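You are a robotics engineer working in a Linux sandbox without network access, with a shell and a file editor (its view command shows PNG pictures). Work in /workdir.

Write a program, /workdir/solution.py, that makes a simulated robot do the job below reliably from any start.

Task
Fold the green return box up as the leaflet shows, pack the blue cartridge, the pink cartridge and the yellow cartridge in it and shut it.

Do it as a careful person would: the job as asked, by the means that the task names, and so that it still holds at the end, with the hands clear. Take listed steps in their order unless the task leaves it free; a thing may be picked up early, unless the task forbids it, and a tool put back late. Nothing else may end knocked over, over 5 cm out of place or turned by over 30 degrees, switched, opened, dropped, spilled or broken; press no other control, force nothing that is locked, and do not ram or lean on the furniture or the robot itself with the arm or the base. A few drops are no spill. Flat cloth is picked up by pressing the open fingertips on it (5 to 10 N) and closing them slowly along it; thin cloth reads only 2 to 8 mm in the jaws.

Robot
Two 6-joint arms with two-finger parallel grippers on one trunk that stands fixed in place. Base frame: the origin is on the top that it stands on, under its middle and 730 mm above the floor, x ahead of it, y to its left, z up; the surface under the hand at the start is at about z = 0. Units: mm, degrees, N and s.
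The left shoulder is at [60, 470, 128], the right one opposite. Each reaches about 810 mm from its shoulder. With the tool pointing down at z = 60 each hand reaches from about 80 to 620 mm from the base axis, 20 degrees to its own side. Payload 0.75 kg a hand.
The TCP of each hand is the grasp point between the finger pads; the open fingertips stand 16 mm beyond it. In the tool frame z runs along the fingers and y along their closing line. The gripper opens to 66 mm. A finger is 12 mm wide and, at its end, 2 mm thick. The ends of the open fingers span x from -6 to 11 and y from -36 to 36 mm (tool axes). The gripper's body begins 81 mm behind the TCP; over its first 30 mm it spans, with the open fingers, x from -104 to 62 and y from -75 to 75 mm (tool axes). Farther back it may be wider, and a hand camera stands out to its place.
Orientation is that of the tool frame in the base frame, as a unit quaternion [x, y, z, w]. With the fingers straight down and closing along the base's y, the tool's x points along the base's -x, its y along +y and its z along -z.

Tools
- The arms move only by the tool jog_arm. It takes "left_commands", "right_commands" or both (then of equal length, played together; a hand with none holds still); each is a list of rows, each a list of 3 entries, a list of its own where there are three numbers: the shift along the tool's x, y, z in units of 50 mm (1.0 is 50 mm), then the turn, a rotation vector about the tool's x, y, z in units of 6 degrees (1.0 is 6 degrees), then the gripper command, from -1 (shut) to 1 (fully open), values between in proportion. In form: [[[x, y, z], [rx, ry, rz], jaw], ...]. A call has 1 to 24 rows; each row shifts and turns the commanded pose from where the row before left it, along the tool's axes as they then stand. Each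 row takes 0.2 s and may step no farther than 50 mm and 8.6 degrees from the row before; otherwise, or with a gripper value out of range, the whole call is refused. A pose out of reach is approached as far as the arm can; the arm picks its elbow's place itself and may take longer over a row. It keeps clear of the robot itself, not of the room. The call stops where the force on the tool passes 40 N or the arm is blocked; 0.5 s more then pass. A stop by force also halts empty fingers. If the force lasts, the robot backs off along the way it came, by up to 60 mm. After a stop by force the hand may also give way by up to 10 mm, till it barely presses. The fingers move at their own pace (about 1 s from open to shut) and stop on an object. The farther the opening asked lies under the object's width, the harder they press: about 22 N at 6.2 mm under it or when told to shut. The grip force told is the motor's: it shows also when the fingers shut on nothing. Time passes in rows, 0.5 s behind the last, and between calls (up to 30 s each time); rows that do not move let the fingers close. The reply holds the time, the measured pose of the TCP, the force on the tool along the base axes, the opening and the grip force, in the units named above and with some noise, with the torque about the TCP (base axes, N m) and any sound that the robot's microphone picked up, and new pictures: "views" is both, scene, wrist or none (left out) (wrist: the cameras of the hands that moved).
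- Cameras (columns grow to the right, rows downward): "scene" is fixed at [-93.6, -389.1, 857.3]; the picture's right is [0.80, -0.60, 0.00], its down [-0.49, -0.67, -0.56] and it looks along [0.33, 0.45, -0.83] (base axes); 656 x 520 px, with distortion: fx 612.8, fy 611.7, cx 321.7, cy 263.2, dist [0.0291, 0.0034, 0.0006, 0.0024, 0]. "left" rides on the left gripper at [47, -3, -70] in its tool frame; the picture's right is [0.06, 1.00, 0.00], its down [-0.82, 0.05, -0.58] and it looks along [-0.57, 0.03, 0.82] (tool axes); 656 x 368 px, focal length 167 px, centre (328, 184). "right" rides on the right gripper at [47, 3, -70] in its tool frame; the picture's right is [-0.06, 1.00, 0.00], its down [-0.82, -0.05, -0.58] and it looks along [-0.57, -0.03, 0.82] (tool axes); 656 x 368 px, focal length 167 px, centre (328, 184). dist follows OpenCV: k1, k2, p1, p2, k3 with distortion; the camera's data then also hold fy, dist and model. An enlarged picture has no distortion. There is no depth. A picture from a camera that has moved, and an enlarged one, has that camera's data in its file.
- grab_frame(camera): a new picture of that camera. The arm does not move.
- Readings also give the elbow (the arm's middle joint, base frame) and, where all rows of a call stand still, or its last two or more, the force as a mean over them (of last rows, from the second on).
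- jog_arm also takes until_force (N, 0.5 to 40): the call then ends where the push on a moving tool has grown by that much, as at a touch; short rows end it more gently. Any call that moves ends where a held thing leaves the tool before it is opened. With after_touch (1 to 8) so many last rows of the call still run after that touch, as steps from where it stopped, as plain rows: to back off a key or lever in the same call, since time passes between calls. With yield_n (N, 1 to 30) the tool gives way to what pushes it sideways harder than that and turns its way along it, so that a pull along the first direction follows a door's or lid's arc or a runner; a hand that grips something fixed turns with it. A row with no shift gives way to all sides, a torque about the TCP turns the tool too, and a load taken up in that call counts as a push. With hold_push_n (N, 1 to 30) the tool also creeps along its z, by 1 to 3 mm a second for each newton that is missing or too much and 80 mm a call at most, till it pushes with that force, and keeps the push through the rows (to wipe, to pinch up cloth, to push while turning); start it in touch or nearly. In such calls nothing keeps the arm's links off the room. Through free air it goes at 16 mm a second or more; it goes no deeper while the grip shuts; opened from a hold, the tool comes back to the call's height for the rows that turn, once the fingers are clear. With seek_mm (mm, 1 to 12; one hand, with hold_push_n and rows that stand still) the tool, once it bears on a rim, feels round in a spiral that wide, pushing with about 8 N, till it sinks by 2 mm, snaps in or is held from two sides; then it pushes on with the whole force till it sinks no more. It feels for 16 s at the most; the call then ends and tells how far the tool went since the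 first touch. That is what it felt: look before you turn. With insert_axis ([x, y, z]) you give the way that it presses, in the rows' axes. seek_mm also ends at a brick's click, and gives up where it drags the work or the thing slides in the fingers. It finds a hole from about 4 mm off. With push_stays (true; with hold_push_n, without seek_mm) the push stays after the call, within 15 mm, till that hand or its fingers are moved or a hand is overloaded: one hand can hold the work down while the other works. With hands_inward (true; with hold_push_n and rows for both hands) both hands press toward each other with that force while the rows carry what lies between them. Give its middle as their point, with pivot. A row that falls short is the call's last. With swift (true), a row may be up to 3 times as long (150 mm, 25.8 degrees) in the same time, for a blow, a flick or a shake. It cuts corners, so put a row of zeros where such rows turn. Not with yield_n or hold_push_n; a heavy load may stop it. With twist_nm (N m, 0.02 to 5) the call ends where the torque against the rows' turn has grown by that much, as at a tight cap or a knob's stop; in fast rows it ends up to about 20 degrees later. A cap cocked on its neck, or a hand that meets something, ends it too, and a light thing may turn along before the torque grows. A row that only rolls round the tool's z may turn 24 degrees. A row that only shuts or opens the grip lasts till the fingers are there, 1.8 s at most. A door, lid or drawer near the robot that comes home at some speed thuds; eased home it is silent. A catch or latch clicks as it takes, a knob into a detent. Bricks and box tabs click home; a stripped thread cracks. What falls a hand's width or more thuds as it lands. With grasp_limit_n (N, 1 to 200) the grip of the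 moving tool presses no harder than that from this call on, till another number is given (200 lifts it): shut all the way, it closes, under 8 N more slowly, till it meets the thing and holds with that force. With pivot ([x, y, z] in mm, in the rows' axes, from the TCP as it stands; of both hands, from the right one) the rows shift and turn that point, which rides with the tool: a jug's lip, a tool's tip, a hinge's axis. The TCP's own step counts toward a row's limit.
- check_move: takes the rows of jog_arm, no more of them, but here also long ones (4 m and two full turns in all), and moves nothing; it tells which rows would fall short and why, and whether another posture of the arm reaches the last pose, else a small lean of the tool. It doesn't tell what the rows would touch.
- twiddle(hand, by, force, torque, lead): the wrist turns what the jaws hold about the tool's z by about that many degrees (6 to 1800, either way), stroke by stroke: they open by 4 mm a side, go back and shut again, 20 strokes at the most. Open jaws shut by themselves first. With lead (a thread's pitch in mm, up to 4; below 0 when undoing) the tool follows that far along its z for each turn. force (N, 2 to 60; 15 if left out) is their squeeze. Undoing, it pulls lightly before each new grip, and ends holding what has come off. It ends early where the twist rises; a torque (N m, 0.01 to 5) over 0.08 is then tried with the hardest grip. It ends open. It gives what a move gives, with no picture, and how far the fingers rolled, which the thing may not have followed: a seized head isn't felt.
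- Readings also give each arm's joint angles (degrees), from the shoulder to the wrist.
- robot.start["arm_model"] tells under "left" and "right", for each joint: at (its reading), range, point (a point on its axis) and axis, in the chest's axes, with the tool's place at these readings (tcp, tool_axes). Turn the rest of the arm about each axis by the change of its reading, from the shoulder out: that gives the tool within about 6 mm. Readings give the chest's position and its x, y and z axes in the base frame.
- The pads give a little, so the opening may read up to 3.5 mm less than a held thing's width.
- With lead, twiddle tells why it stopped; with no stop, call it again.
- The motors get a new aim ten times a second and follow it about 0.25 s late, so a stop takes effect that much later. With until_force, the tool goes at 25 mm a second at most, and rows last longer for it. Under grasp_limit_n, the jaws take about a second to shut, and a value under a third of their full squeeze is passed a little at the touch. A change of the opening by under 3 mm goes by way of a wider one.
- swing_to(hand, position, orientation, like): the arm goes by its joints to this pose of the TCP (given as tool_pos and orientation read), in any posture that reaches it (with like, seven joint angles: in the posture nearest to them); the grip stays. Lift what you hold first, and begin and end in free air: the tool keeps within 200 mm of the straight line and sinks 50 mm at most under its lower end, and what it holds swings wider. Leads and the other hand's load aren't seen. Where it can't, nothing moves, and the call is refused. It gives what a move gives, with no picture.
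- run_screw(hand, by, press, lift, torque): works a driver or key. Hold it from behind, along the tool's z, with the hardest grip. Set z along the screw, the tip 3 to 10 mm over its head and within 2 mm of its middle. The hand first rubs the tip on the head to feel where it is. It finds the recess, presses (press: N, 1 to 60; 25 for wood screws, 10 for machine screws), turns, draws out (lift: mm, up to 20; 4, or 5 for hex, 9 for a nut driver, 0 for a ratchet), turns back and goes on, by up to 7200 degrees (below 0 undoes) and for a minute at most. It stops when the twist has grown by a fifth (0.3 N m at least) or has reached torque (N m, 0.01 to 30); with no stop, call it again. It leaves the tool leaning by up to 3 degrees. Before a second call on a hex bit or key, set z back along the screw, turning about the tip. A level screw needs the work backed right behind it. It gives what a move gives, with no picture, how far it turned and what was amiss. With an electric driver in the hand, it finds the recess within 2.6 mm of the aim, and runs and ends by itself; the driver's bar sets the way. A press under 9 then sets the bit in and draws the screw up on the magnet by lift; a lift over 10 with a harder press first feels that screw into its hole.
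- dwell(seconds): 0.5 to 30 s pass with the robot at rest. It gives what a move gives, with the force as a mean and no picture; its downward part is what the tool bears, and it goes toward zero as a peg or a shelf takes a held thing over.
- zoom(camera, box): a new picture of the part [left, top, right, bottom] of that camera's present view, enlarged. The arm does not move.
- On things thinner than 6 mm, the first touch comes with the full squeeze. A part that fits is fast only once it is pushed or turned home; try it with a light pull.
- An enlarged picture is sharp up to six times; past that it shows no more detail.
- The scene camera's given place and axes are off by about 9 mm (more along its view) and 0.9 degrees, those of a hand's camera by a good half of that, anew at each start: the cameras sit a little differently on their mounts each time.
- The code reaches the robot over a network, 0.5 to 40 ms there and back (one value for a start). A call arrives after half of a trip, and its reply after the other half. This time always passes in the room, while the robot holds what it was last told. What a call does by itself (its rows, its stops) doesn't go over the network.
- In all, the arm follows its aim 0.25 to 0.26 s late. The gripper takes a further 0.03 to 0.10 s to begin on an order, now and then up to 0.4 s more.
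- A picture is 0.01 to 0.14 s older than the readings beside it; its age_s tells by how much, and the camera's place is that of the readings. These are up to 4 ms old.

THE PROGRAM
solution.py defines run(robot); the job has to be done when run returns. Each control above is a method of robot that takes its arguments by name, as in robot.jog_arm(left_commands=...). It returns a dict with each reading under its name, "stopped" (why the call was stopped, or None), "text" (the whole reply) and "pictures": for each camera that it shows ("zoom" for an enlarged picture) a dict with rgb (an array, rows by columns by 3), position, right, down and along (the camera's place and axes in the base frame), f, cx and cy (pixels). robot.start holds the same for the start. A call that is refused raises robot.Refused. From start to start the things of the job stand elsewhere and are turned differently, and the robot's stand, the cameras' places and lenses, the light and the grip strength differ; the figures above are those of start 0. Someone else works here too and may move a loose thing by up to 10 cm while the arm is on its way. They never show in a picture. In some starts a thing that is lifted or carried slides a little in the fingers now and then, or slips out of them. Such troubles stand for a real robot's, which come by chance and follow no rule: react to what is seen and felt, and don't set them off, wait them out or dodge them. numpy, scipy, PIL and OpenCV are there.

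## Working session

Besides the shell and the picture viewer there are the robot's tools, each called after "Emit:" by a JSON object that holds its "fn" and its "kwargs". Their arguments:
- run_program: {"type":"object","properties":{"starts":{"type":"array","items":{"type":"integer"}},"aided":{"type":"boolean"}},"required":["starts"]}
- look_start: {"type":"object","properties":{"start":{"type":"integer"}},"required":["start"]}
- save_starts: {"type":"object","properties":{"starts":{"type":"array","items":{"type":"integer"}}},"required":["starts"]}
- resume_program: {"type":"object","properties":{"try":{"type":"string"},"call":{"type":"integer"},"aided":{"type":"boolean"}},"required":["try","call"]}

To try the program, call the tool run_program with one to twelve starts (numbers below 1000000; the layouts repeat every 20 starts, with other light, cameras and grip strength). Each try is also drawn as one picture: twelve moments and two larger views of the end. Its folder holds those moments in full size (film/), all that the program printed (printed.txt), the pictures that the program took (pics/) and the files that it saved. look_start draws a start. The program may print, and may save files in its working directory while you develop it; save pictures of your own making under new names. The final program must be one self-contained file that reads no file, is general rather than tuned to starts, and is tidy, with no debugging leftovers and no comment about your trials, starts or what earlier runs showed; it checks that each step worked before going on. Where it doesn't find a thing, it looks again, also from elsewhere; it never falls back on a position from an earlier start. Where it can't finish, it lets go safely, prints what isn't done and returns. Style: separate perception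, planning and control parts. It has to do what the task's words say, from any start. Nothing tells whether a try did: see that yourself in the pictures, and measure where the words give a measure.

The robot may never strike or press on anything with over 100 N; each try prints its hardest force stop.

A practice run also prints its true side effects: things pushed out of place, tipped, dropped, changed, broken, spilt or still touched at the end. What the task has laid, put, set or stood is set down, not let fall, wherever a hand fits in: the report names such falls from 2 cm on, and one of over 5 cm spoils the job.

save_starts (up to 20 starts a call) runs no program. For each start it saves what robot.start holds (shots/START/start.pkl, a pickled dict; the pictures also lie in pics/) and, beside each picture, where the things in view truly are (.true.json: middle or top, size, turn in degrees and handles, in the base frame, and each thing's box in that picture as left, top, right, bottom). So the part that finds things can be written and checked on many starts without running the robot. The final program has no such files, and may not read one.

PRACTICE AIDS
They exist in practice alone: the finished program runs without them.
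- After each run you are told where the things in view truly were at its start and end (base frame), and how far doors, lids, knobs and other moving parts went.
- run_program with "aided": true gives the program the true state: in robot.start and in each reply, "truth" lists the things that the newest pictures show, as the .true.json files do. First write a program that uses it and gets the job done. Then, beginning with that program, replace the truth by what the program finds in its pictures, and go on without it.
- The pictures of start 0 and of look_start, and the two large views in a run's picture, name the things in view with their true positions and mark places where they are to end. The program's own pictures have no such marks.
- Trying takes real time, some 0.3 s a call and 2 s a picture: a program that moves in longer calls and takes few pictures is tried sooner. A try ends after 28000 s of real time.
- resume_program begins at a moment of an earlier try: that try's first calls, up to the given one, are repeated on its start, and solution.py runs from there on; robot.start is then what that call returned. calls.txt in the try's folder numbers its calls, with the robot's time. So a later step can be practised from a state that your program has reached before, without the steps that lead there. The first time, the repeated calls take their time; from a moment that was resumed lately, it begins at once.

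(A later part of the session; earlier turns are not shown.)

```bash
cd /workdir; cat src/5hands.py; for r in runs/079*; do echo == $r; ./lg $(basename $r) | grep -a -E "raised|cupped|squeezed|waited|rocked|again|drawn|loosed|lock|left the tool|CK4" | cut -c1-130; done
```

```text
# ---------------------------------------------------------------- control

class Arm:
    """What is known of one arm: its calibration, its goal and the command that the robot holds."""

    def __init__(self, start, hand):
        self.hand = hand
        self.chain = Chain(start, hand)
        self.home = choose_home(self.chain, np.array(start['pictures']['scene']['position']))
        self.offsets = np.zeros(6)
        self.opening = 66.0
        self.load = None
        self.ground = 1.5
        self.read(start)
        self.restart()

    def read(self, reply):
        self.reading = pose(Rotation.from_quat(reply[self.hand + '_orientation']).as_matrix(),
                            reply[self.hand + '_tool_pos'])
        joints = np.radians(reply[self.hand + '_joint angles'])[Chain.USED]
        solved = self.chain.solve(self.reading, joints)
        self.measured = joints if solved is None else solved
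        self.width = reply[self.hand + '_gripper_width']
        self.squeeze = reply[self.hand + '_grasp_force']

    def restart(self):
        """Take up the state in which the robot's command is the measured pose."""
        self.command = self.reading
        self.q = self.measured.copy()
        self.aim = self.q.copy()
        self.play = np.zeros(6)
        self.trim = np.zeros(6)
        self.push = np.zeros(3)

    def anchor(self):
        """Work out afresh, from where the arm has come to rest in free air, which command the robot holds."""
        lead, band = self.chain.loading(self.measured, np.zeros(3))
        self.command = self.chain.forward(self.measured + lead + self.play * band)
        self.trim = np.zeros(6)

    @property
    def goal(self):
        return self.chain.forward(self.q + self.offsets)

    @property
    def actual(self):
        return self.chain.forward(self.measured + self.offsets)

    @property
    def miss(self):
        """From where the fingertips are to where they should be."""
        return apply(self.goal, TIP) - apply(self.actual, TIP)

    def tip_heights(self):
        return apply(self.actual, [(2.5, -self.width / 2, 16), (2.5, self.width / 2, 16)])[:, 2]

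    def spheres(self):
        return self.chain.spheres(self.measured + self.offsets, self.width)

    def at_home(self):
        return np.abs(self.q + self.offsets - self.home).max() < 0.08

    def joints_along(self, poses):
        path = self.chain.along(poses, self.q + self.offsets)
        if path is None:
            raise Trouble(f'the {self.hand} arm cannot reach there')
        return [q - self.offsets for q in path]

    def rows_through(self, poses):
        """The rows that take the command through these poses."""
        strides = [inverse(A) @ B for A, B in zip([self.command] + poses, poses)]
        return [[(stride[:3, 3] / 50).tolist(), (np.degrees(rotvec(stride[:3, :3])) / 6).tolist(),
                 float(self.opening / 33 - 1)] for stride in strides]

    def command_for(self, q, push):
        """Take q as the next goal; the pose to command, with sag, friction and the push allowed for."""
        lead, band = self.chain.loading(q, push)
        self.play = np.clip(self.play + 3 * (q + lead - self.aim) / band, -1, 1)
        self.q, self.aim, self.push = q, q + lead, push
        return self.chain.forward(self.aim + self.play * band + self.trim)


class Hands:
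    """Moves the two arms. Poses and forces are given in the base frame."""

    def __init__(self, robot):
        self.robot = robot
        self.arms = [Arm(robot.start, hand) for hand in HANDS]
        self.clicks = 0

    def other(self, arm):
        return self.arms[1 - self.arms.index(arm)]

    def take(self, reply):
        self.clicks += sum(line.count('click') for line in reply['text'].split('\n') if 'heard' in line)
        for arm in self.arms:
            arm.read(reply)

    def send(self, commands, **options):
        """Play commanded poses (arm: list). Card that slides between the jaws is no reason to stop."""
        slides = 0
        while any(map(len, commands.values())):
            reply = self.robot.jog_arm(**{arm.hand + '_commands': arm.rows_through(poses[:24])
                                          for arm, poses in commands.items()}, **options)
            self.take(reply)
            slid = re.search(r'row (\d+).*left the tool', reply['stopped'] or '')
            if slid and slides < 6 and not any(arm.load for arm in commands):
                slides += 1
                ways = [[arm.reading] + poses[int(slid[1]) - 1:] for arm, poses in commands.items()]
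                commands = dict(zip(commands, self.divided([list(zip(way, way[1:])) for way in ways], 48, 8.3)))
                for arm in commands:
                    arm.command = arm.reading
                continue
            shortfalls = re.findall(r'short by ([\d.]+) mm and ([\d.]+) degrees', reply['text'])
            if reply['stopped'] or np.any(np.array(shortfalls, float).reshape(-1, 2) > (3.5, 6)):
                for arm in commands:
                    arm.restart()
                raise Blocked(reply['stopped'] or 'a move fell short')
            for arm, poses in commands.items():
                arm.command = poses[:24][-1]
            commands = {arm: poses[24:] for arm, poses in commands.items()}

    def follow(self, paths, push=None):
        """Play joint paths of equal length (arm: list) while each arm's push goes over to the one given."""
        steps = []
        for arm, path in paths.items():
            pushes = np.linspace(arm.push, (push or {}).get(arm, arm.push), len(path) + 1)[1:]
            poses = [arm.command] + [arm.command_for(q, force) for q, force in zip(path, pushes)]
            steps.append(list(zip(poses, poses[1:])))
        self.send(dict(zip(paths, self.divided(steps, 48, 8.3))))

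    @staticmethod
    def divided(ways, step, angle, least=1):
        """Lists of legs (from, to), cut into equally many poses no farther apart than given."""
        poses = [[] for _ in ways]
        for legs in zip(*ways):
            parts = max(least, int(max(max(d / step, a / angle) for d, a in (apart(*leg) for leg in legs))) + 1)
            for sequence, (A, B) in zip(poses, legs):
                sequence += [between(A, B, (k + 1) / parts) for k in range(parts)]
        return poses

    def move(self, ways, step=20, angle=5, rows=1, push=None, free=False):
        """Move in straight lines through poses (arm: list); `free` says that nothing is touched on the way."""
        legs = [list(zip([arm.goal] + way, way)) for arm, way in ways.items()]
        paths = np.array([[arm.q, *arm.joints_along(poses)]
                          for arm, poses in zip(ways, self.divided(legs, step, angle, rows))]).swapaxes(0, 1)
        paths = np.concatenate([np.linspace(a, b, int(np.abs(b - a).max() / np.radians(12)) + 2)[1:]
                                for a, b in zip(paths, paths[1:])])
        self.follow(dict(zip(ways, paths.swapaxes(0, 1))), push)
        if free:
            for arm in ways:
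                arm.trim += 0.35 * (arm.q - arm.measured)

    def swing(self, arm, route):
        """Go by the joints through free air."""
        pace, path = np.radians([4, 4, 5, 7, 7, 7.5]), [arm.q]
        for q in np.array(route) - arm.offsets:
            path += list(np.linspace(path[-1], q, int(np.abs((q - path[-1]) / pace).max()) + 3)[1:])
        self.follow({arm: path[1:]}, {arm: np.zeros(3)})
        if np.linalg.norm(arm.miss) > 6 or np.abs(arm.trim).max() > np.radians(1.2):
            arm.anchor()
            self.follow({arm: [arm.q] * 2})

    def settle(self, arm, within=1.0):
        """Correct what the joints' friction has left, till the fingertips are at their goal."""
        for _ in range(4):
            if np.linalg.norm(arm.miss) < within:
                return
            error = arm.q - arm.measured
            band = arm.chain.loading(arm.q, arm.push)[1]
            wrong = np.abs(error) > np.radians(0.07)
            same = wrong & (error * arm.play > 0)
            arm.trim = arm.trim + np.where(same, 0.9 * error, 0)
            arm.play = np.where(wrong & ~same, 0.75 * np.sign(error), arm.play)
            self.send({arm: [arm.chain.forward(arm.aim + arm.play * band + arm.trim)] * 2})

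    def press(self, arm, force, travel=12):
        """Push down with this force and go on till the fingertips bear on something; whether they do."""
        lowest = arm.goal[2, 3] - travel
        for _ in range(8):
            before = apply(arm.actual, TIP)
            self.follow({arm: [arm.q] * 3}, {arm: -force * UP})
            ahead = arm.miss[2]
            arm.q = arm.joints_along([shift(z=-ahead) @ arm.goal])[0]
            if abs(ahead) < 0.8 and np.linalg.norm(apply(arm.actual, TIP) - before) < 1.5:
                return True
            if arm.goal[2, 3] < lowest:
                break
        return False

    def rise(self, arm, height):
        """Stop pushing and lift the fingertips straight up to this height."""
        self.move({arm: [shift(z=4) @ arm.goal]}, rows=2, push={arm: np.zeros(3)})
        self.move({arm: [shift(z=max(0, height - apply(arm.goal, TIP)[2])) @ arm.goal]})

    def grip(self, arm, opening, limit=200):
        arm.opening = opening
        self.send({arm: [arm.command] * 2}, grasp_limit_n=limit)

    def wait(self, seconds):
        self.take(self.robot.dwell(seconds=seconds))


== runs/079_start61
#32 CK0 find the things clock 63 real 81 T[263 135 17] 
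#183 CK1 lay the blank ready clock 323 real 353 T[224 53 2] 
#303 CK2 fold the side walls up clock 504 real 538 T[225 57 2] RS92 RBE-33 RFE-33 LS94 LBE-38 LFE-38
#430 CK3 turn the ears in clock 700 real 765 T[227 57 2] RS88 RBE92 RFE87 LBE94 LFE86
#497 raised [-3.9 3.1 2. ] T[227 62 1] FW88 WT70 IW22 RBE92 LS88 LBE93
#503 ! stopped in row 3 (right hand): the held thing left the tool; the commanded pose is now the measured one []
#506 ! stopped in row 3 (right hand): the held thing left the tool; the commanded pose is now the measured one []
#507 cupped 23.6 [-1.8 -1.9 -12.5] T[226 65 1] WT97 IW56 RBE92 LBE93
#514 squeezed 25.3 [0.7 -1. 1.2] T[226 57 1] WT44 IW116 RBE92 LBE93
#515 waited 23.7 [0.3 0.4 0.2] T[226 56 1] WT38 IW123 RBE92 LBE93
#516 rocked 23.2 [-0.2 -0.2 1.7] T[227 60 1 TILT1] WT37 IW124 RBE92 LBE93
#519 again 22.3 [-0.2 -0.1 1.4] T[227 61 1 TILT7] WT30 IW132 BW-3 RBE92 LBE93
#520 waited 22.0 [-0.3 -0.1 1.6] T[227 62 1 TILT7] WT30 IW132 BW-3 RBE92 LBE93
#521 rocked 21.7 [-0.6 0.2 1.1] T[227 61 1 TILT7] WT30 IW132 RBE92 LBE93
#524 again 22.0 [-0.7 -0.3 0.9] T[227 62 1 TILT7] WT30 IW132 BW-4 RBE92 LBE93
#525 waited 21.9 [-0.5 0.4 1.4] T[227 61 1 TILT7] WT30 IW132 BW-4 RBE92 LBE93
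#526 rocked 21.9 [-0.4 0.2 1.5] T[227 61 1 TILT7] WT30 IW132 RBE92 LBE93
#529 again 22.0 [-0.2 -0.4 1.4] T[227 62 1 TILT7] WT30 IW132 BW-3 RBE92 LBE93
#530 waited 21.8 [0.1 0.3 1.9] T[226 61 1 TILT7] WT30 IW132 BW-3 RBE92 LBE93
#531 rocked 21.7 [0.2 0.1 1.4] T[226 61 1 TILT7] WT30 IW132 RBE92 LBE93
#534 again 22.1 [-0.8 -0.1 1.2] T[227 62 1 TILT7] WT30 IW132 BW-3 RBE92 LBE92
#579 raised [-2.8 1.9 -1.7] T[226 75 1] WT52 IW66 RBE92 LBE92
#587 cupped 36.7 [-3.9 -15.6 -25.4] T[225 90 0] FW84 WT-3 IW129 RBE93 LBE92
#593 squeezed 8.3 [-1.3 -1.2 -0. ] T[224 80 1 TILT2] WT58 IW121 RBE93 LBE92
#594 drawn 8.2 [-1.4 -0.2 1.7] T[224 76 1 TILT1] WT59 IW121 RBE93 LBE92
#595 loosed 14.5 [-1.5 2.7 4.2] T[224 69 1] WT54 IW119 RBE93 LBE92
#596 ! stopped in row 3 (right hand): the held thing left the tool; the commanded pose is now the measured one []
#600 CK4 roll the front wall over the ears clock 994 real 1103 T[225 59 1 TILT18] WT46 IW111 RBE93 LBE92
#606 TROUBLE the box does not show as expected look:857<look:1569<approach:1549<lock:1971<lock_front:2173
#648 STOPPED lock the front wall the box does not show as expected
== runs/079_start64
#32 CK0 find the things clock 65 real 81 T[269 260 -24] 
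#230 CK1 lay the blank ready clock 374 real 399 T[230 57 -3] 
#367 CK2 fold the side walls up clock 574 real 605 T[229 59 -4] RS88 RBE-16 RFE-16 LS88 LBE-16 LFE-16
#483 CK3 turn the ears in clock 757 real 814 T[233 58 -4] RS88 RFE85 LBE92 LFE85
#541 raised [-1.1 3.1 2.3] T[232 59 -5] FW85 WT69 IW24 RS87 LS86 LBE92
#549 cupped 27.6 [2. -0.7 -1. ] T[230 57 -4] WT96 IW59 LBE92
#556 squeezed 7.9 [-0.5 0.4 2.4] T[233 59 -5] WT80 IW101 LBE92
#557 drawn 7.9 [-0.5 -1.7 0.4] T[232 59 -4 TILT1] WT80 IW100 LBE92
#558 loosed 14.3 [0.9 1.9 5.6] T[232 56 -4] WT80 IW99 LBE92
#562 CK4 roll the front wall over the ears clock 874 real 952 T[232 54 -4] WT80 IW99 LBE92
#577 lock [60.5 60.5] 2 T[232 54 -4] WT88 LBE92
#579 CK5 lock the front wall clock 891 real 971 T[232 54 -4] LBE92
#765 CK6 fold the lid's wings and flap in clock 1154 real 1260 T[201 -73 -6] WT88 LF70 RLW96 LLW94
#824 CK7 raise the back wall clock 1252 real 1384 T[202 -72 -6] LF63 RLW96 LLW94
#905 CK8 pack the cartridges clock 1348 real 1490 T[202 -72 -6] BW44 LF63 RLW96 LLW94
#947 CK9 shut the lid clock 1430 real 1590 T[202 -76 -6] BW88 L95 LF85 RLW95 RBE92 LLW94
== runs/079_start65
#31 CK0 find the things clock 66 real 83 T[170 244 -27] 
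#200 CK1 lay the blank ready clock 363 real 387 T[230 53 -1] 
#343 CK2 fold the side walls up clock 574 real 588 T[234 56 -1] RS92 RBE-33 RFE-33 LS88 LBE-17 LFE-17
#474 CK3 turn the ears in clock 777 real 819 T[238 55 0] RS88 RBE93 RFE86 LBE93 LFE87
#539 raised [3.8 1.7 1.2] T[239 61 -1] WT66 IW22 RS87 RBE93 RFE93 LS87 LBE93 LFE93
#547 cupped 25.2 [12.5 -4.2 -0.9] T[231 67 0] WT97 IW61 RBE94 LBE93
#554 squeezed 8.6 [-8.5 2. 1.3] T[251 63 0] WT71 IW109 RBE93 LBE93
#555 drawn 8.6 [-4.5 -1.6 -0.6] T[247 64 -1 TILT1] WT72 IW108 RBE93 LBE93
#556 loosed 14.5 [0.4 0.7 4.9] T[246 62 -1] WT78 IW102 RBE93 LBE93
#560 CK4 roll the front wall over the ears clock 898 real 968 T[245 63 -1] WT78 IW101 RBE93 LBE93
#576 lock [61.1 61.1] 2 T[245 63 -1] RBE93 LBE93
#578 CK5 lock the front wall clock 916 real 986 T[245 63 -1] RBE93 LBE93
#763 CK6 fold the lid's wings and flap in clock 1181 real 1268 T[220 -58 -1] LF73 RLW94 RBE93 LLW95 LBE93
#825 CK7 raise the back wall clock 1285 real 1393 T[219 -58 -1] WT92 IW87 LF66 RLW93 RBE93 LLW95 LBE93
#912 CK8 pack the cartridges clock 1395 real 1507 T[219 -58 -1] WT92 IW87 BW44 LF66 RLW93 RBE93 LLW95 LBE93
#988 CK9 shut the lid clock 1566 real 1703 T[219 -62 -1] WT92 IW87 BW88 RLW93 LLW95
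== runs/079_start68
#37 CK0 find the things clock 75 real 97 T[297 162 -6] 
#159 CK1 lay the blank ready clock 304 real 334 T[222 55 -4] 
#269 CK2 fold the side walls up clock 475 real 508 T[223 57 -4] RS94 RBE-38 RFE-38 LBE-23 LFE-23
#395 CK3 turn the ears in clock 670 real 738 T[225 58 -4] RS88 RBE92 RFE86 LS88 LBE94 LFE85
#480 raised [-1.1 2.3 0.5] T[224 65 -4] WT65 IW25 RS88 RBE92 LS86 LBE93 LFE92
#488 ! stopped in row 3 (right hand): the held thing left the tool; the commanded pose is now the measured one []
#489 cupped 28.7 [-1.5 -1.3 -5.4] T[224 65 -5] WT96 IW56 RBE92 LBE93
#496 squeezed 8.6 [2.6 2.5 6.1] T[221 65 -4] WT72 IW108 RBE92 LBE93
#497 drawn 8.6 [0.8 0.8 3.2] T[222 64 -4] WT72 IW108 RBE92 LBE93
#498 loosed 13.6 [1.2 1.9 3.2] T[222 63 -4] WT77 IW102 RBE92 LBE93
#502 CK4 roll the front wall over the ears clock 817 real 902 T[223 67 -4] WT78 IW101 RBE92 LBE93
#517 lock [61.8 61.8] 2 T[223 67 -4] RBE92 LBE93
#519 CK5 lock the front wall clock 835 real 921 T[223 67 -4] RBE92 LBE93
#743 CK6 fold the lid's wings and flap in clock 1142 real 1252 T[204 -65 -4] WT88 IW92 LF70 RLW93 RBE92 LLW95 LBE92
#803 CK7 raise the back wall clock 1243 real 1376 T[204 -66 -4] LF64 RLW93 RBE92 LLW95 LBE92
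#901 CK8 pack the cartridges clock 1357 real 1499 T[202 -66 -4] BW42 LF64 RLW93 RBE92 LLW95 LBE92
#953 CK9 shut the lid clock 1446 real 1613 T[201 -80 -4] BW88 L95 LF85 RLW93 LLW94
== runs/079_start70
#30 CK0 find the things clock 67 real 81 T[146 195 22] 
#197 CK1 lay the blank ready clock 384 real 404 T[184 91 16] 
#408 CK2 fold the side walls up clock 656 real 719 T[170 148 11] RS92 RBE-32 RFE-32 LBE-24 LFE-24
#578 CK3 turn the ears in clock 912 real 1009 T[213 59 6] RS87 RBE94 RFE85 LBE93 LFE86
#642 raised [-0.5 0.9 0.6] T[214 63 5] WT63 IW23 RS86 RBE94 RFE94 LS87 LBE93 LFE92
#649 ! stopped in row 3 (right hand): the held thing left the tool; the commanded pose is now the measured one []
#651 ! stopped in row 2 (right hand): the held thing left the tool; the commanded pose is now the measured one []
#652 cupped 24.4 [3.4 -4.9 -10.5] T[209 68 6] WT96 IW56 RBE94 LBE93
#659 squeezed 8.3 [-0.3 3.3 -0.1] T[212 62 6] WT71 IW109 RBE93 LBE93
#660 drawn 8.3 [0.5 -1.6 -2. ] T[212 63 6 TILT1] WT71 IW109 RBE93 LBE93
#661 loosed 14.1 [0.3 -1.9 -2. ] T[212 63 6] WT77 IW102 RBE93 LBE93
#665 CK4 roll the front wall over the ears clock 1034 real 1162 T[212 65 6] WT77 IW102 RBE93 LBE93
#680 lock [60.2 60.2] 2 T[212 65 6] RBE93 LBE93
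#682 CK5 lock the front wall clock 1051 real 1185 T[212 65 6] RBE93 LBE93
#895 CK6 fold the lid's wings and flap in clock 1349 real 1514 T[216 -51 0] WT86 IW93 LF71 RLW92 RBE93 LLW92 LBE93
#954 CK7 raise the back wall clock 1451 real 1647 T[216 -50 0] WT92 IW88 LF64 RLW92 RBE93 LLW92 LBE93
#1041 CK8 pack the cartridges clock 1552 real 1752 T[216 -50 0] WT92 IW88 BW43 LF64 RLW92 RBE93 LLW92 LBE93
#1096 CK9 shut the lid clock 1663 real 1890 T[216 -57 0] WT92 IW88 BW88 L93 LF87 RLW92 LLW92
== runs/079_start71
#32 CK0 find the things clock 63 real 82 T[260 186 4] 
#164 CK1 lay the blank ready clock 309 real 340 T[247 54 -1] 
#280 CK2 fold the side walls up clock 492 real 519 T[251 52 -1] RS88 RBE-15 RFE-15 LS87 LBE-13 LFE-13
#410 CK3 turn the ears in clock 690 real 745 T[256 47 0] RS88 RBE92 RFE87 LS88 LBE92 LFE86
#477 raised [-2.1 2.7 0.4] T[257 49 -1] WT66 IW23 RS86 RBE92 RFE94 LS86 LBE92 LFE95
#485 cupped 25.2 [-0.1 -4.3 -5.6] T[257 55 -1] WT97 IW59 RBE92 LBE92
#492 squeezed 8.3 [0.8 3.2 1.3] T[255 50 0] WT72 IW108 RBE92 LBE92
#493 drawn 8.3 [0.3 -0.3 -0.6] T[256 50 0] WT72 IW108 RBE92 LBE92
#494 loosed 14.2 [0.2 -0.9 -0.7] T[256 50 0] WT77 IW102 RBE92 LBE92
#498 CK4 roll the front wall over the ears clock 817 real 897 T[256 50 0] WT77 IW102 RBE92 LBE92
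#511 lock [61.9 61.9] 2 T[256 50 0] RBE92 LBE92
#513 CK5 lock the front wall clock 833 real 915 T[256 50 0] RBE92 LBE92
#689 CK6 fold the lid's wings and flap in clock 1090 real 1187 T[227 -60 0] LF67 RLW92 RBE92 LBE92
#750 CK7 raise the back wall clock 1193 real 1313 T[227 -60 0] IW88 BW20 LF62 RLW92 RBE92
#829 CK8 pack the cartridges clock 1286 real 1411 T[227 -60 0] IW88 BW43 LF62 RLW92 RBE92
== runs/079_start73
#34 CK0 find the things clock 67 real 83 T[295 174 -7] 
#166 CK1 lay the blank ready clock 308 real 322 T[230 53 -4] 
#272 CK2 fold the side walls up clock 474 real 493 T[233 55 -4] RS92 RBE-31 RFE-31 LS88 LBE-15 LFE-15
#295 ! stopped in row 5 (left hand): the held thing left the tool; the commanded pose is now the measured one []
#399 CK3 turn the ears in clock 666 real 707 T[242 54 -6] RS88 RBE95 RFE85 LBE93 LFE87
#466 raised [-4.5 2.1 -3.1] T[242 54 -7] WT62 IW22 RBE95 LS88 LBE92
#474 cupped 25.9 [-5.5 -1.3 -5.7] T[243 57 -7] WT97 IW58 RBE94 LBE92
#481 squeezed 8.4 [3.5 0.5 0.7] T[235 57 -8] WT71 IW110 RBE94 LBE92
#482 drawn 8.4 [0.3 -1.7 -1.4] T[237 57 -7] WT71 IW109 RBE94 LBE92
#483 loosed 14.2 [-2.8 1.9 4.2] T[238 55 -7] WT78 IW101 RBE94 LBE92
#487 CK4 roll the front wall over the ears clock 791 real 854 T[238 54 -7] WT78 IW101 RBE94 LBE92
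#504 lock [61.3 61.3] 2 T[238 54 -7] RBE94 LBE92
#506 CK5 lock the front wall clock 810 real 872 T[238 55 -7] RBE94 LBE92
#684 CK6 fold the lid's wings and flap in clock 1060 real 1143 T[223 -62 0] LF70 RLW94 RBE94 LLW93 LBE92
#743 CK7 raise the back wall clock 1158 real 1274 T[223 -61 0] WT93 IW86 LF64 RLW94 RBE94 LLW92 LBE92
#824 CK8 pack the cartridges clock 1251 real 1375 T[223 -61 0] WT93 IW86 BW43 LF64 RLW94 RBE94 LLW92 LBE92
#866 CK9 shut the lid clock 1333 real 1478 T[223 -71 0] WT93 IW86 BW88 L94 LF85 RLW93 LLW92
== runs/079_start75
#24 CK0 find the things clock 49 real 61 T[88 271 0] 
#157 CK1 lay the blank ready clock 301 real 326 T[161 96 10] 
#303 CK2 fold the side walls up clock 528 real 558 T[164 164 3] RBE-22 RFE-22 LBE-26 LFE-26
#526 CK3 turn the ears in clock 853 real 926 T[209 -35 2] RBE94 RFE86 LBE93 LFE86
#597 raised [2.4 0.6 4.2] T[208 -34 2] FW88 WT66 IW27 RS88 RBE94 LS87 LBE93
#604 ! stopped in row 3 (right hand): the held thing left the tool; the commanded pose is now the measured one []
#606 cupped 24.7 [8.9 -6.6 -3.1] T[203 -28 3] WT97 IW60 RBE94 LBE93
#613 squeezed 8.5 [-7.5 4.8 1.4] T[217 -38 3] WT71 IW109 RBE94 LBE93
#614 drawn 8.4 [1.2 -3. -0.3] T[209 -33 3 TILT1] WT72 IW109 RBE94 LBE93
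#615 loosed 14.6 [1.3 -2.5 -0.4] T[209 -34 3] WT78 IW102 RBE94 LBE93
#619 CK4 roll the front wall over the ears clock 988 real 1078 T[209 -32 3] WT78 IW101 RBE94 LBE93
#635 lock [60.2 60.2] 2 T[209 -32 3] WT87 IW92 RBE94 LBE93
#637 CK5 lock the front wall clock 1006 real 1097 T[210 -31 3] WT87 IW92 RBE94 LBE93
#898 CK6 fold the lid's wings and flap in clock 1367 real 1494 T[179 -21 12] WT85 IW94 LF72 RLW94 RBE94 LLW92 LBE93
#974 CK7 raise the back wall clock 1495 real 1653 T[210 -54 0] WT85 IW94 LF68 RLW94 RBE93 LLW92 LBE93
#1064 CK8 pack the cartridges clock 1609 real 1776 T[210 -54 0] WT85 IW94 BW44 LF68 RLW94 RBE93 LLW92 LBE93
#1110 CK9 shut the lid clock 1695 real 1869 T[209 -59 0] WT85 IW94 BW88 L92 LF88 RLW94 RBE92 LLW92 LBE93
== runs/079_start76
#32 CK0 find the things clock 65 real 82 T[142 131 -10] 
#152 CK1 lay the blank ready clock 300 real 307 T[234 57 -1] 
#265 CK2 fold the side walls up clock 475 real 484 T[238 59 -1] RBE-21 RFE-22 LBE-18 LFE-18
#392 CK3 turn the ears in clock 674 real 714 T[242 62 -1] RS88 RBE93 RFE86 LS87 LBE94 LFE85
#462 raised [-2.7 0.6 -1.7] T[242 64 -1] WT62 IW23 RS86 RBE93 RFE92 LS84 LBE94 LFE95
#469 ! stopped in row 3 (right hand): the held thing left the tool; the commanded pose is now the measured one []
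#471 cupped 23.6 [-2.6 -4.1 -16.7] T[242 68 0] WT97 IW50 RBE93 LBE94
#478 squeezed 8.1 [3. 1.8 0.6] T[237 63 -1] WT71 IW109 RBE92 LBE93
#479 drawn 8.1 [-2.5 0.1 -1.4] T[243 62 -1 TILT1] WT71 IW109 RBE92 LBE93
#480 loosed 14.2 [-2.1 1.5 -1.3] T[243 61 -1] WT70 IW109 RBE92 LBE93
#484 CK4 roll the front wall over the ears clock 802 real 870 T[243 63 -1] WT70 IW109 RBE92 LBE93
#500 lock [62.2 62.2] 0 T[244 63 -1] WT69 IW109 RBE92 LBE93
#514 squeezed 8.1 [0. 1.3 -0.1] T[244 64 -1] WT70 IW110 RBE92 LBE93
#515 drawn 8.1 [0. -1.7 -1.6] T[244 64 -1 TILT1] WT70 IW110 RBE92 LBE93
#516 loosed 14.4 [2.6 3.2 5.5] T[243 61 -1] WT75 IW104 RBE92 LBE93
#532 lock [60.5 60.5] 2 T[244 62 -1] RBE92 LBE93
#534 CK5 lock the front wall clock 857 real 924 T[244 62 -1] RBE92 LBE93
#774 CK6 fold the lid's wings and flap in clock 1188 real 1287 T[222 -74 -1] WT88 IW92 LF70 RLW96 RBE92 LLW95 LBE93
#829 CK7 raise the back wall clock 1285 real 1409 T[223 -74 -1] LF64 RLW96 RBE92 LLW95 LBE93
#917 CK8 pack the cartridges clock 1409 real 1533 T[223 -74 -1] BW44 LF64 RLW96 RBE92 LLW95 LBE93
#961 CK9 shut the lid clock 1496 real 1637 T[222 -77 -1] BW88 L93 LF87 RLW96 LLW95 LBE93
== runs/079_start77
#30 CK0 find the things clock 62 real 80 T[210 177 -2] 
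#143 CK1 lay the blank ready clock 288 real 295 T[238 61 -4] 
#254 CK2 fold the side walls up clock 460 real 474 T[244 63 -4] RBE-28 RFE-28 LBE-22 LFE-22
#377 CK3 turn the ears in clock 652 real 692 T[248 63 -4] RS88 RBE93 RFE86 LBE93 LFE86
#444 raised [-2.7 6.3 2.7] T[248 67 -4] FW84 WT74 IW23 RS87 RBE92 LS88 LBE93
#451 ! stopped in row 3 (right hand): the held thing left the tool; the commanded pose is now the measured one []
#453 ! stopped in row 3 (right hand): the held thing left the tool; the commanded pose is now the measured one []
#454 cupped 28.4 [-0.4 0.6 -10.6] T[245 66 -5] WT96 IW52 RBE92 LBE92
#456 ! stopped in row 2 (right hand): the held thing left the tool; the commanded pose is now the measured one []
#462 squeezed 8.0 [1.1 0.4 -0.5] T[245 70 -4 TILT1] WT72 IW109 RBE92 LBE92
#463 drawn 8.0 [1. 0.9 -2.4] T[244 66 -4] WT72 IW108 RBE92 LBE92
#464 loosed 13.9 [1.3 2.7 -0.1] T[244 65 -4] WT78 IW101 RBE92 LBE92
#468 CK4 roll the front wall over the ears clock 781 real 848 T[245 65 -4] WT79 IW100 RBE92 LBE92
#484 lock [61.7 61.7] 2 T[245 66 -4] RBE92 LBE92
#486 CK5 lock the front wall clock 799 real 866 T[245 65 -4] RBE92 LBE92
#668 CK6 fold the lid's wings and flap in clock 1056 real 1134 T[204 -63 -4] WT88 LF70 RLW95 RBE92 LLW93 LBE92
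#727 CK7 raise the back wall clock 1156 real 1265 T[204 -62 -3] IW88 LF64 RLW95 RBE92 LLW93 LBE92
#806 CK8 pack the cartridges clock 1247 real 1367 T[204 -62 -3] IW88 BW43 LF64 RLW95 RBE92 LLW93 LBE92
#846 CK9 shut the lid clock 1329 real 1464 T[204 -66 -3] IW88 BW88 L94 LF86 RLW94 LLW93 LBE92
== runs/079_start78
#33 CK0 find the things clock 66 real 81 T[161 222 -8] 
#190 CK1 lay the blank ready clock 343 real 346 T[228 54 -4] 
#302 CK2 fold the side walls up clock 513 real 516 T[235 54 -4] RS87 RBE-12 RFE-12 LS88 LBE-16 LFE-16
#415 CK3 turn the ears in clock 691 real 729 T[238 50 -4] RS86 RBE93 RFE87 LBE92 LFE87
#482 raised [-0. 3.3 2.7] T[239 55 -4] WT68 IW24 RS86 RBE93 RFE96 LS86 LBE92 LFE95
#490 ! stopped in row 3 (right hand): the held thing left the tool; the commanded pose is now the measured one []
#491 cupped 24.8 [1.1 -6.3 -5.4] T[238 64 -4] WT97 IW61 RBE93 LBE92
#498 squeezed 8.6 [0.7 2.6 -2.1] T[238 57 -4] WT71 IW109 RBE92 LBE92
#499 drawn 8.6 [-1.4 -2.9 -4.3] T[240 60 -4] WT71 IW109 RBE92 LBE92
#500 loosed 14.3 [-1.8 -1.8 -2.5] T[240 59 -4] WT70 IW109 RBE92 LBE92
#504 CK4 roll the front wall over the ears clock 816 real 876 T[240 63 -4] WT70 IW109 RBE92 LBE92
#515 lock [64.8 64.8] 0 T[240 63 -4] WT69 IW109 RBE92 LBE92
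#528 squeezed 8.3 [-1. -0.4 -2.9] T[242 70 -4] WT73 IW108 RS88 RBE92 LBE92
#529 drawn 8.3 [-1.1 -2.2 -2.1] T[242 68 -4] WT73 IW108 RBE92 LBE92
#530 loosed 14.3 [-0.3 0.4 3.3] T[241 67 -4] WT77 IW102 RBE92 LBE92
#547 lock [63.3 63.3] 2 T[241 65 -4] RBE92 LBE92
#549 CK5 lock the front wall clock 865 real 928 T[241 66 -4] RBE92 LBE92
#754 CK6 fold the lid's wings and flap in clock 1148 real 1230 T[211 -63 -4] WT88 LF69 RLW93 RBE92 LLW93 LBE92
#814 CK7 raise the back wall clock 1246 real 1352 T[212 -60 -5] LF61 RLW93 RBE92 LLW93 LBE92
#895 CK8 pack the cartridges clock 1340 real 1480 T[212 -60 -5] BW44 LF62 RLW93 RBE92 LLW93 LBE92
#940 CK9 shut the lid clock 1426 real 1583 T[211 -64 -5] BW88 L93 LF87 RLW93 LLW93 LBE92
== runs/079_start79
#33 CK0 find the things clock 63 real 82 T[270 44 20] 
#169 CK1 lay the blank ready clock 302 real 337 T[239 56 3] 
#184 ! stopped in row 2 (left hand): the held thing left the tool; the commanded pose is now the measured one []
#313 CK2 fold the side walls up clock 518 real 557 T[243 58 3] RBE-28 RFE-28 LBE-23 LFE-23
#442 CK3 turn the ears in clock 718 real 787 T[249 58 3] RS88 RBE93 RFE87 LBE93 LFE86
#550 raised [-3.9 -0.3 -2.8] T[250 65 2] WT58 IW24 RS87 RBE93 LS87 LBE93
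#558 cupped 24.8 [-1.8 -4.5 -7. ] T[249 68 2] WT97 IW57 RBE93 LBE93
#565 squeezed 8.2 [1.3 0.4 0.9] T[245 65 2] WT71 IW109 RBE92 LBE93
#566 drawn 8.2 [1. -2.9 -1. ] T[246 66 2 TILT1] WT72 IW108 RBE92 LBE93
#567 loosed 14.1 [0.9 -2.8 -1. ] T[246 65 2] WT77 IW102 RBE92 LBE93
#571 CK4 roll the front wall over the ears clock 893 real 986 T[246 64 2] WT77 IW102 RBE92 LBE93
#587 lock [59.6 59.6] 2 T[246 64 2] RBE92 LBE93
#589 CK5 lock the front wall clock 912 real 1007 T[246 64 2] RBE92 LBE93
#775 CK6 fold the lid's wings and flap in clock 1179 real 1300 T[221 -59 1] WT88 LF69 RLW93 RBE92 LLW94 LBE92
#837 CK7 raise the back wall clock 1282 real 1441 T[221 -58 1] LF62 RLW93 RBE92 LLW94 LBE92
#919 CK8 pack the cartridges clock 1384 real 1570 T[222 -58 1] WT88 BW44 LF62 RLW92 RBE92 LLW94 LBE92
```

```bash
cd /workdir; ls runs/079_start61 | head -80 | tr '\n' ' '; ls runs/079_start61/film runs/079_start61/pics | tail -40 | tr '\n' ' '; sed -n 1,140p src/2model.py
```

```text
calls.txt cart0000blue.pk cart0000pink.pk cart0000yellow.pk cart0003blue.pk cart0003pink.pk cart0003yellow.pk cart0032blue.pk cart0032pink.pk cart0032yellow.pk cart0034pink.pk cart0040pink.pk cart0057pink.pk cart0059yellow.pk cart0064yellow.pk cart0081yellow.pk ck0.pk ck1.pk ck2.pk ck3.pk ck4.pk film film.png log.txt look0084.pk look0094.pk look0110.pk look0114.pk look0129.pk look0186.pk look0209.pk look0212.pk look0232.pk look0235.pk look0240.pk look0263.pk look0271.pk look0276.pk look0301.pk look0307.pk look0312.pk look0336.pk look0342.pk look0347.pk look0369.pk look0375.pk look0380.pk look0401.pk look0407.pk look0413.pk look0428.pk look0434.pk look0456.pk look0460.pk look0465.pk look0488.pk look0548.pk look0553.pk look0558.pk look0606.pk look0620.pk look0628.pk look0636.pk look0644.pk pics printed.txt shot0004.pk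 shot0007.pk shot0009.pk shot0012.pk shot0015.pk shot0017.pk shot0021.pk shot0023.pk shot0026.pk shot0029.pk shot0031.pk shot0131.pk shot0133.pk shot0135.pk 606_right.json 606_right.png 609_zoom.json 609_zoom.png 610_left.json 610_left.png 611_right.json 611_right.png 657_zoom.json 657_zoom.png 658_left.json 658_left.png 659_right.json 659_right.png 660_scene.json 660_scene.png 672_zoom.json 672_zoom.png 673_left.json 673_left.png 674_scene.json 674_scene.png 680_zoom.json 680_zoom.png 681_left.json 681_left.png 682_scene.json 682_scene.png 688_zoom.json 688_zoom.png 689_left.json 689_left.png 690_scene.json 690_scene.png 696_zoom.json 696_zoom.png 697_left.json 697_left.png 698_scene.json 698_scene.png # ---------------------------------------------------------------- models of the things

CARD = 3.0
Panel = namedtuple('Panel', 'parent hinge out width outline')


def cut_blank():
    """The panels of the flat blank: the floor's middle is the origin, x runs across, y toward the lid."""
    def panel(parent, hinge, out, width, outline):
        return Panel(parent, np.array([*hinge, CARD / 2]), np.array([*out, 0.0]), width, np.array(outline, float))

    def mirrored(half):
        return half + [(-x, y) for x, y in half[::-1]]

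    panels = {
        'floor': panel(None, (0, 0), (0, 1), 0, mirrored([(81.5, -61.5), (81.5, 61.5)])),
        'front': panel('floor', (0, -61.5), (0, -1), 58.2, mirrored([(83, -61.5), (83, -119.7)])),
        'top': panel('front', (0, -119.7), (0, -1), 6.6, mirrored([(79, -119.7), (79, -126.3)])),
        'inner': panel('top', (0, -126.3), (0, -1), 57.2, mirrored(
            [(79, -126.3), (76, -183.5), (64, -183.5), (63, -186.5), (29, -186.5), (28, -183.5)])),
        'back': panel('floor', (0, 61.5), (0, 1), 58.2, mirrored([(82.5, 61.5), (82.5, 119.7)])),
        'lid': panel('back', (0, 119.7), (0, 1), 112.9, mirrored(
            [(78.5, 119.7), (78.5, 126), (76.7, 126), (76.7, 225), (78.5, 225), (78.5, 232.6)])),
        'flap': panel('lid', (0, 232.6), (0, 1), 49, mirrored([(73, 232.6), (61, 281.6)])),
    }
    side = [(81.5, -58.3), (140.5, -58.3), (140.5, 58.3), (81.5, 58.3)]
    ear = [(84.5, 58.3), (138.5, 58.3), (138.5, 97), (128.5, 117.3), (84.5, 117.3)]
    wing = [(76.7, 126), (86, 126.5), (98, 134), (110, 149), (127, 180), (127, 205), (78.5, 225), (76.7, 225)]
    for hand, s in (('right', 1), ('left', -1)):
        panels[hand + ' side'] = panel('floor', (81.5 * s, 26), (s, 0), 59, np.multiply(side, (s, 1)))
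        panels[hand + ' wing'] = panel('lid', (76.7 * s, 192), (s, 0), 50.3, np.multiply(wing, (s, 1)))
        for end, e in (('back', 1), ('front', -1)):
            panels[f'{hand} {end} ear'] = panel(hand + ' side', (81.5 * s, 58.3 * e), (0, e), 59,
                                                np.multiply(ear, (s, e)))
    return panels


PANELS = cut_blank()
NAMES = list(PANELS)
SIDES = ('right side', 'left side')
WINGS = ('right wing', 'left wing')
EARS = ('right back ear', 'left back ear', 'right front ear', 'left front ear')
ROLL = ('front', 'top', 'inner')


class Card:
    """The blank as a raster of panel numbers, and as points on its faces and along its edges."""
    CORNER = np.array([-150.0, -200.0])

    def __init__(self):
        self.raster = np.full((1000, 600), -1, np.int16)
        for number, panel in enumerate(PANELS.values()):
            cv2.fillPoly(self.raster, [np.round((panel.outline - self.CORNER) * 32).astype(np.int32)], number, shift=4)
        grid = np.array(list(product(np.arange(-135, 140, 15), np.arange(-180, 280, 15))), float)
        self.face_points = grid[self.panel_at(grid) >= 0]
        self.face_panels = self.panel_at(self.face_points)
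        rows = []
        for number, (name, panel) in enumerate(PANELS.items()):
            joined = [i for i, other in enumerate(NAMES) if other == panel.parent or PANELS[other].parent == name]
            for a, b in zip(panel.outline, np.roll(panel.outline, -1, 0)):
                normal = unit([b[1] - a[1], a[0] - b[0]])
                if self.panel_at((a + b) / 2 + 1.2 * normal) == number:
                    normal = -normal
                count = int(np.linalg.norm(b - a) / 3)
                for k in range(count):
                    point = a + (b - a) * (k + 0.5) / count
                    rows.append([number, *point, *normal, self.panel_at(point + 0.8 * normal) not in joined])
        rows = np.array(rows, float)
        self.edge_panels, self.edge_points = rows[:, 0].astype(int), rows[:, 1:3]
        self.edge_normals, self.edge_cut = rows[:, 3:5], rows[:, 5] > 0

    def panel_at(self, points):
        cells = np.round((np.clip(points, (-149, -199), (149, 299)) - self.CORNER) * 2).astype(int)
        return self.raster[cells[..., 1], cells[..., 0]]


BLANK = Card()


def placed(frames, panels, points, heights=CARD / 2):
    """Where points of the flat blank lie once their panels have these frames."""
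    flat = np.column_stack([points, np.broadcast_to(heights, len(points))])
    return np.einsum('nij,nj->ni', frames[panels, :3, :3], flat) + frames[panels, :3, 3]


class Box:
    """Where the box lies and how far each crease is folded."""

    def __init__(self, place, angles=None):
        self.pose = place
        self.angles = {**dict.fromkeys(NAMES, 0.0), **(angles or {})}

    def __getitem__(self, name):
        return self.angles[name]

    def folded(self, angles):
        return Box(self.pose, {**self.angles, **angles})

    def moved(self, place):
        return Box(place, self.angles)

    def frames(self):
        frames = {}
        for name, panel in PANELS.items():
            frames[name] = self.pose if panel.parent is None else \
                frames[panel.parent] @ turn(np.cross(panel.out, UP), self.angles[name], panel.hinge)
        return np.array(list(frames.values()))

    def surface(self):
        return placed(self.frames(), BLANK.face_panels, BLANK.face_points)

    def outline(self):
        return placed(self.frames(), BLANK.edge_panels[::4], BLANK.edge_points[::4])

    def spheres(self):
        return spheres(np.r_[self.surface(), self.outline()], 2)


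CARTRIDGE = np.array([66.0, 39.0, 16.0])
COLOURS = ('blue', 'pink', 'yellow')
LEAFLET_LEAN = 28.0


class Cartridge(namedtuple('Cartridge', 'pose size')):
    """A cartridge: the frame under its middle, with x along it, and its size as it lies."""

    def spheres(self):
        grid = product((-0.38, -0.13, 0.13, 0.38), (-0.3, 0.3), (0.25, 0.75))
        return spheres(apply(self.pose, np.array(list(grid)) * self.size), 10)

    def lying_like(self, other):
        """Its pose, end for end if that is nearer to the other pose."""
        return planar(*self.pose[:2, 3], yaw_of(other) + wrap(yaw_of(self.pose) - yaw_of(other), 180))


def on_leaflet(spots):
    """Points of the sheet in the frame of its lower edge's middle; x runs away from the reader."""
    across, up = np.asarray(spots, float).T
    return np.column_stack([up * sind(LEAFLET_LEAN), -across, up * cosd(LEAFLET_LEAN)])
```

```bash
cd /workdir; cat src/4plan.py | sed -n 1,250p
```

```text
# ---------------------------------------------------------------- planning

# A stroke is what one hand ('front' or 'rear', the lid's side) is about to do: its opening, and its main poses in
# the box's frame, the first of them in free air, as a function of which way round (+1, -1) the gripper is held.
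Stroke = namedtuple('Stroke', 'role opening poses flips', defaults=[(1, -1)])
FRONT_HINGE, BACK_HINGE = PANELS['front'].hinge, PANELS['back'].hinge
WALL, LID, RIM = PANELS['front'].width, PANELS['lid'].width, 61.0
# The angles between which an ear stands once its side wall has been creased: the flat card beside it bends it back.
EAR_BENT_BACK = (-48, -12)


def prying(name, flip, spot, angle, opening):
    """The jaws span a flat panel, with the inner fingertip on `spot` and the outer one raised by `angle`."""
    out = PANELS[name].out
    return tool(spot, out * sind(angle) - UP * cosd(angle), flip * out, (2.5, -flip * opening / 2, 16))


def pry_spot(name):
    return PANELS[name].hinge * (1, 1, 0) - 3 * PANELS[name].out


def pry_stroke(name):
    opening = min(66, PANELS[name].width + 8.5)
    return Stroke('front' if name == 'inner' else 'rear', opening, lambda flip: [
        prying(name, flip, pry_spot(name) + UP * z, angle, opening) for z, angle in ((70, 0), (8, -6), (3, 40))])


def hold_stroke(role, x, y):
    """Two fingertips hold the card down."""
    side = 1 if role == 'front' else -1
    return Stroke(role, 50, lambda flip: [tool((x, y, z), lean(0, 35 * side), -side * X, (11, 0, 16))
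                                          for z in (100, CARD)], (1,))


def pin_stroke(role, y, height, tilt, sideways=(0,)):
    """The shut fingers hold the card down, leaning out of the other hand's way and, if need be, sideways."""
    return Stroke(role, 0, lambda way: [tool((0, y, z), lean(way[0], tilt), way[1] * Y)
                                        for z in (max(120, height + 60), height)], list(product(sideways, (1, -1))))


def fold_grip(name):
    """How far the hand leans outward while it folds this panel, and its opening."""
    return (10, 66) if name in SIDES else (15, 30) if name in WINGS else (25, 30)


def folding(name, flip, first, angle, out=0.0, up=0.0):
    """The outer finger bears on a panel that stood at `first` degrees and has been brought to `angle`."""
    panel, (tilt, opening) = PANELS[name], fold_grip(name)
    bite = min(13, panel.width * sind(first) - 2)
    radial, normal = panel.out * cosd(angle) + UP * sind(angle), UP * cosd(angle) - panel.out * sind(angle)
    if angle < 90 - tilt:
        point, spot = radial * (panel.width - 2) - 1.5 * normal, (2.5, (opening / 2 + 1) * flip, 16 - bite)
    else:
        point, spot = radial * (panel.width - 2 - bite) - 2 * normal, (2.5, opening / 2 * flip, 16)
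    return tool(panel.hinge + point + panel.out * out + UP * up, -UP * cosd(tilt) - panel.out * sind(tilt),
                flip * panel.out, spot)


def fold_stroke(name, first=17.0):
    return Stroke('rear', fold_grip(name)[1], lambda flip: [
        folding(name, flip, first, first, 13, 75), folding(name, flip, first, first, 13), folding(name, flip, first, 140)])


def fold_holder(name):
    x = -20 * PANELS[name].out[0]
    return hold_stroke('front', x, -48 if name in SIDES else 128)


def ear_pinch(name, flip, side_angle, angle, height=44.0):
    """The fingers reach over an ear's upper edge."""
    ear, out = PANELS[name], PANELS[PANELS[name].parent].out
    upward, inward = out * cosd(side_angle) + UP * sind(side_angle), UP * cosd(side_angle) - out * sind(side_angle)
    radial, across = (ear.out * cosd(a) + inward * sind(a) for a in (angle, np.clip(angle, 3, 157)))
    return tool(ear.hinge + upward * height + 40 * radial, -upward, flip * np.cross(across, upward))


def ear_stroke(name, side_angle=88.0, first=-28.0):
    return Stroke('rear' if 'back' in name else 'front', 44, lambda flip: [
        ear_pinch(name, flip, side_angle, first, 100),
        *(ear_pinch(name, flip, side_angle, angle) for angle in np.linspace(first, 165, 5))])


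def ear_holder(name):
    return hold_stroke('front', 0, -110) if 'back' in name else hold_stroke('rear', 0, 120)


def forward(angle):
    """The direction of a panel of the front wall that stands at this angle, and its inner face's normal."""
    return np.array([0, -cosd(angle), sind(angle)]), np.array([0, sind(angle), cosd(angle)])


def on_front(angle, radius, outside=0.0):
    radial, normal = forward(angle)
    return FRONT_HINGE + radial * radius - normal * outside


def front_edge(wall, inner):
    """The free edge of the inner wall."""
    return on_front(wall, WALL) + PANELS['top'].width * forward(wall + inner / 4)[0] + \
        PANELS['inner'].width * forward(wall + inner)[0] - 1.5 * forward(wall + inner)[1]


def scooping(flip, point, tilt, opening):
    """The fingers come from the front, leaning by `tilt`, with the lower (outer) fingertip on `point`."""
    return tool(point, lean(0, tilt), flip * Y, (2.5, -flip * opening / 2, 16))


def braking(flip, wall, angle):
    """The fingers pinch the inner wall's crease and point back along `angle`."""
    radial, normal = forward(angle)
    return tool(on_front(wall, WALL + 0.3), -radial, flip * normal)


def brake_entry(inner):
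    radial, normal = forward(45)
    return np.maximum(front_edge(0, inner) - 10 * radial - 4 * normal, (0, -np.inf, 5))


def brake_stroke(inner=19.0):
    return Stroke('front', 40, lambda flip: [
        scooping(flip, brake_entry(inner) + (0, -25, 70), 45, 40), scooping(flip, brake_entry(inner) - 25 * Y, 45, 40),
        braking(flip, 20, 60), braking(flip, 8, 112)])


def cupping(flip, angle, height, radius=45.0):
    """One fingertip backs the upright front wall while the other turns the inner wall over; also the opening."""
    outer = np.array([0, -63, height])
    span = np.array([0, -55 + radius * sind(angle) - 1.5 * cosd(angle), RIM + radius * cosd(angle) + 1.5 * sind(angle)]) \
        - outer
    opening = min(66, np.linalg.norm(span))
    return tool(outer, np.cross(span, X), flip * span, (2.5, -flip * opening / 2, 16)), opening


CUP = Stroke('front', 44, lambda flip: [
    scooping(flip, (0, -175, 110), 30, 44), scooping(flip, (0, -175, 30), 56, 44), scooping(flip, (0, -150, 14), 56, 44),
    cupping(flip, 105, 35, 42)[0], scooping(flip, (0, -63, 8), 0, 28)])
SQUEEZE = Stroke('front', 28, lambda flip: [scooping(flip, (0, -71, z), 0, 28) for z in (110, 10)])
LOCK = Stroke('front', 0, lambda flip: [tool((0, -56, z), -UP, flip * X) for z in (110, RIM)])
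FLOOR_PIN = pin_stroke('rear', 38, CARD, -40, (0, 12, -12))
RIM_PIN = pin_stroke('front', -51, RIM, 55)


def backward(angle):
    """The direction of a panel of the lid's chain that stands at this angle, and its outer face's normal."""
    return np.array([0, cosd(angle), sind(angle)]), np.array([0, sind(angle), -cosd(angle)])


def on_lid(back, lid, radius=LID):
    return BACK_HINGE + WALL * backward(back)[0] + radius * backward(back + lid)[0]


def flap_pinch(flip, flap, back, radius=32.0):
    """The fingers reach over the flap's edge while the lid is lifted by it."""
    radial, normal = backward(min(114, 0.9 * back + flap))
    return tool(on_lid(back, 0.15 * back) + radial * radius, -radial, flip * normal)


def lift_stroke(flap=67.0):
    return Stroke('rear', 26, lambda flip: [flap_pinch(flip, flap, 0, 90), flap_pinch(flip, flap, 0),
                                            flap_pinch(flip, flap, 52)])


def lid_pushing(flip, back, lid, out=0.0, up=0.0):
    """The shut fingers push the lid from behind: with their flank on its end while it is low, then with their tips."""
    slope = back + lid
    along, normal = lean(0, -np.interp(slope, (120, 180), (48, 30))), backward(slope)[1]
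    if slope < 62:
        return tool(on_lid(back, lid) + 1.5 * normal + (0, out, up), along, flip * Y, (2.5, -13 * flip, -7))
    return tool(on_lid(back, lid, 75) + 2 * normal + (0, out, up), along, flip * Y)


def push_stroke(back=20.0, lid=-2.0):
    return Stroke('rear', 0, lambda flip: [lid_pushing(flip, back, lid, 40, 60), lid_pushing(flip, back - 5, lid, 32),
                                           lid_pushing(flip, 90, 18), lid_pushing(flip, 90, 90)])


def tucked_flap(lid):
    """The flap's angle at which its edge hangs inside the front wall, steeply enough to slide off a finger."""
    edge = np.interp(lid, (54, 72), (-22, -43))
    return 180 - lid - np.degrees(np.arcsin((on_lid(90, lid)[1] - edge) / PANELS['flap'].width))


def tucking(flip, lid, flap, out=0.0, below=-5.0):
    """A fingertip leads the flap's edge, staying above the front wall."""
    _, y, z = on_lid(90, lid) + PANELS['flap'].width * backward(90 + lid + flap)[0]
    height = max(RIM + 1.5, z - below)
    return tool((0, y - 2 - out + 0.35 * max(0, z - height) - 0.4 * max(0, lid - 69), height), lean(0, 45), flip * Y)


STROKES = {
    'sides': [make(name) for name in SIDES for make in (pry_stroke, fold_stroke, fold_holder)],
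    'ears': [make(name) for name in EARS for make in (ear_stroke, ear_holder)],
    'roll': [pry_stroke('inner'), FLOOR_PIN, brake_stroke(), CUP, LOCK],
    'lid': [make(name) for name in ('flap', *WINGS) for make in (pry_stroke, fold_stroke, fold_holder)] +
           [RIM_PIN, lift_stroke(), push_stroke()],
}


def stroke_spheres(place, stroke):
    return np.concatenate([hand_spheres(place @ M, stroke.opening) for flip in stroke.flips for M in stroke.poses(flip)])


def clearance(arm, poses, opening, obstacles):
    """How clear of the obstacles the arm keeps at these poses (very negative if out of reach), and its joints."""
    path = arm.chain.along(poses, margin=6)
    if path is None:
        return -1000.0, None
    return gap(np.concatenate([arm.chain.spheres(q, opening) for q in path]), obstacles), path


def wrist_bend(path):
    """The least angle, in degrees, by which the wrist is bent along a joint path; near zero it has to spin."""
    bends = [q[4] * np.exp(1j * q[3]) for q in path]
    return np.degrees(np.abs(np.linspace(bends[:-1], bends[1:], 8)).min())


def choose_grip(arm, options, opening, room, others):
    """Of the options (key: poses), the key whose poses are in reach and best clear of the room and the other arm;
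    of options that are about as good, one of the first."""
    def merit(key):
        clear, path = clearance(arm, options[key], opening, room.furniture())
        if path is None:
            return clear
        hands = np.array([hand_spheres(M, opening) for M in options[key]])
        cameras = hands[:, :len(CAMERAS)].reshape(-1, 4)
        return min(clear, 20) + 0.5 * min(gap(cameras, room.box.spheres()), 10) + min(wrist_bend(path), 12) + \
            0.7 * min(gap(hands.reshape(-1, 4), others), 15) - 1.2 * np.abs(np.array(path)[:, 5]).max()

    merits = {key: merit(key) - rank // 2 for rank, key in enumerate(options)}
    best = max(merits, key=merits.get)
    if merits[best] < -500:
        raise Trouble(f'the {arm.hand} arm cannot reach there')
    return best


def room_at(place, strokes, roles, room, enough=20.0):
    """The least clearance that the box and the strokes have with the box at this place, `enough` at most."""
    furniture = room.furniture()
    least = min(enough, gap(room.box.moved(place).spheres(), np.r_[room.sheet(), room.MAST]) + 8)
    for stroke in strokes:
        best = -1000.0
        for flip in stroke.flips:
            if best < least:
                poses = [place @ M for M in stroke.poses(flip)]
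                best = max(best, clearance(roles[stroke.role], poses, stroke.opening, furniture)[0])
        least = min(least, best)
        if least < -30:
            break
    return least
```

```bash
cd /workdir; python sv.py v/a.png t runs/079_start61/look0548.pk; python sv.py v/b.png e runs/079_start61/look0606.pk; ls runs/079_start61/film; grep -n -a "" runs/079_start61/calls.txt | sed -n '535,560p' | cut -c1-200
```

```text
00_0s.png
01_34s.png
02_86s.png
03_122s.png
04_198s.png
05_286s.png
06_448s.png
07_622s.png
08_773s.png
09_915s.png
10_1031s.png
11_1062s.png
535:535 898.4 s jog_arm
536:536 899.3 s jog_arm
537:537 900.9 s jog_arm
538:538 902.0 s jog_arm
539:539 902.9 s jog_arm
540:540 904.9 s jog_arm
541:541 906.0 s jog_arm
542:542 906.9 s jog_arm
543:543 908.8 s jog_arm
544:544 911.0 s jog_arm
545:545 914.8 s jog_arm
546:546 918.2 s jog_arm
547:547 918.3 s zoom
548:548 918.3 s grab_frame
549:549 930.6 s jog_arm
550:550 931.5 s jog_arm
551:551 931.6 s zoom
552:552 931.7 s grab_frame
553:553 931.7 s grab_frame
554:554 932.8 s jog_arm
555:555 936.0 s jog_arm
556:556 936.1 s zoom
557:557 936.1 s grab_frame
558:558 936.2 s grab_frame
559:559 937.4 s jog_arm
560:560 939.7 s jog_arm
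```

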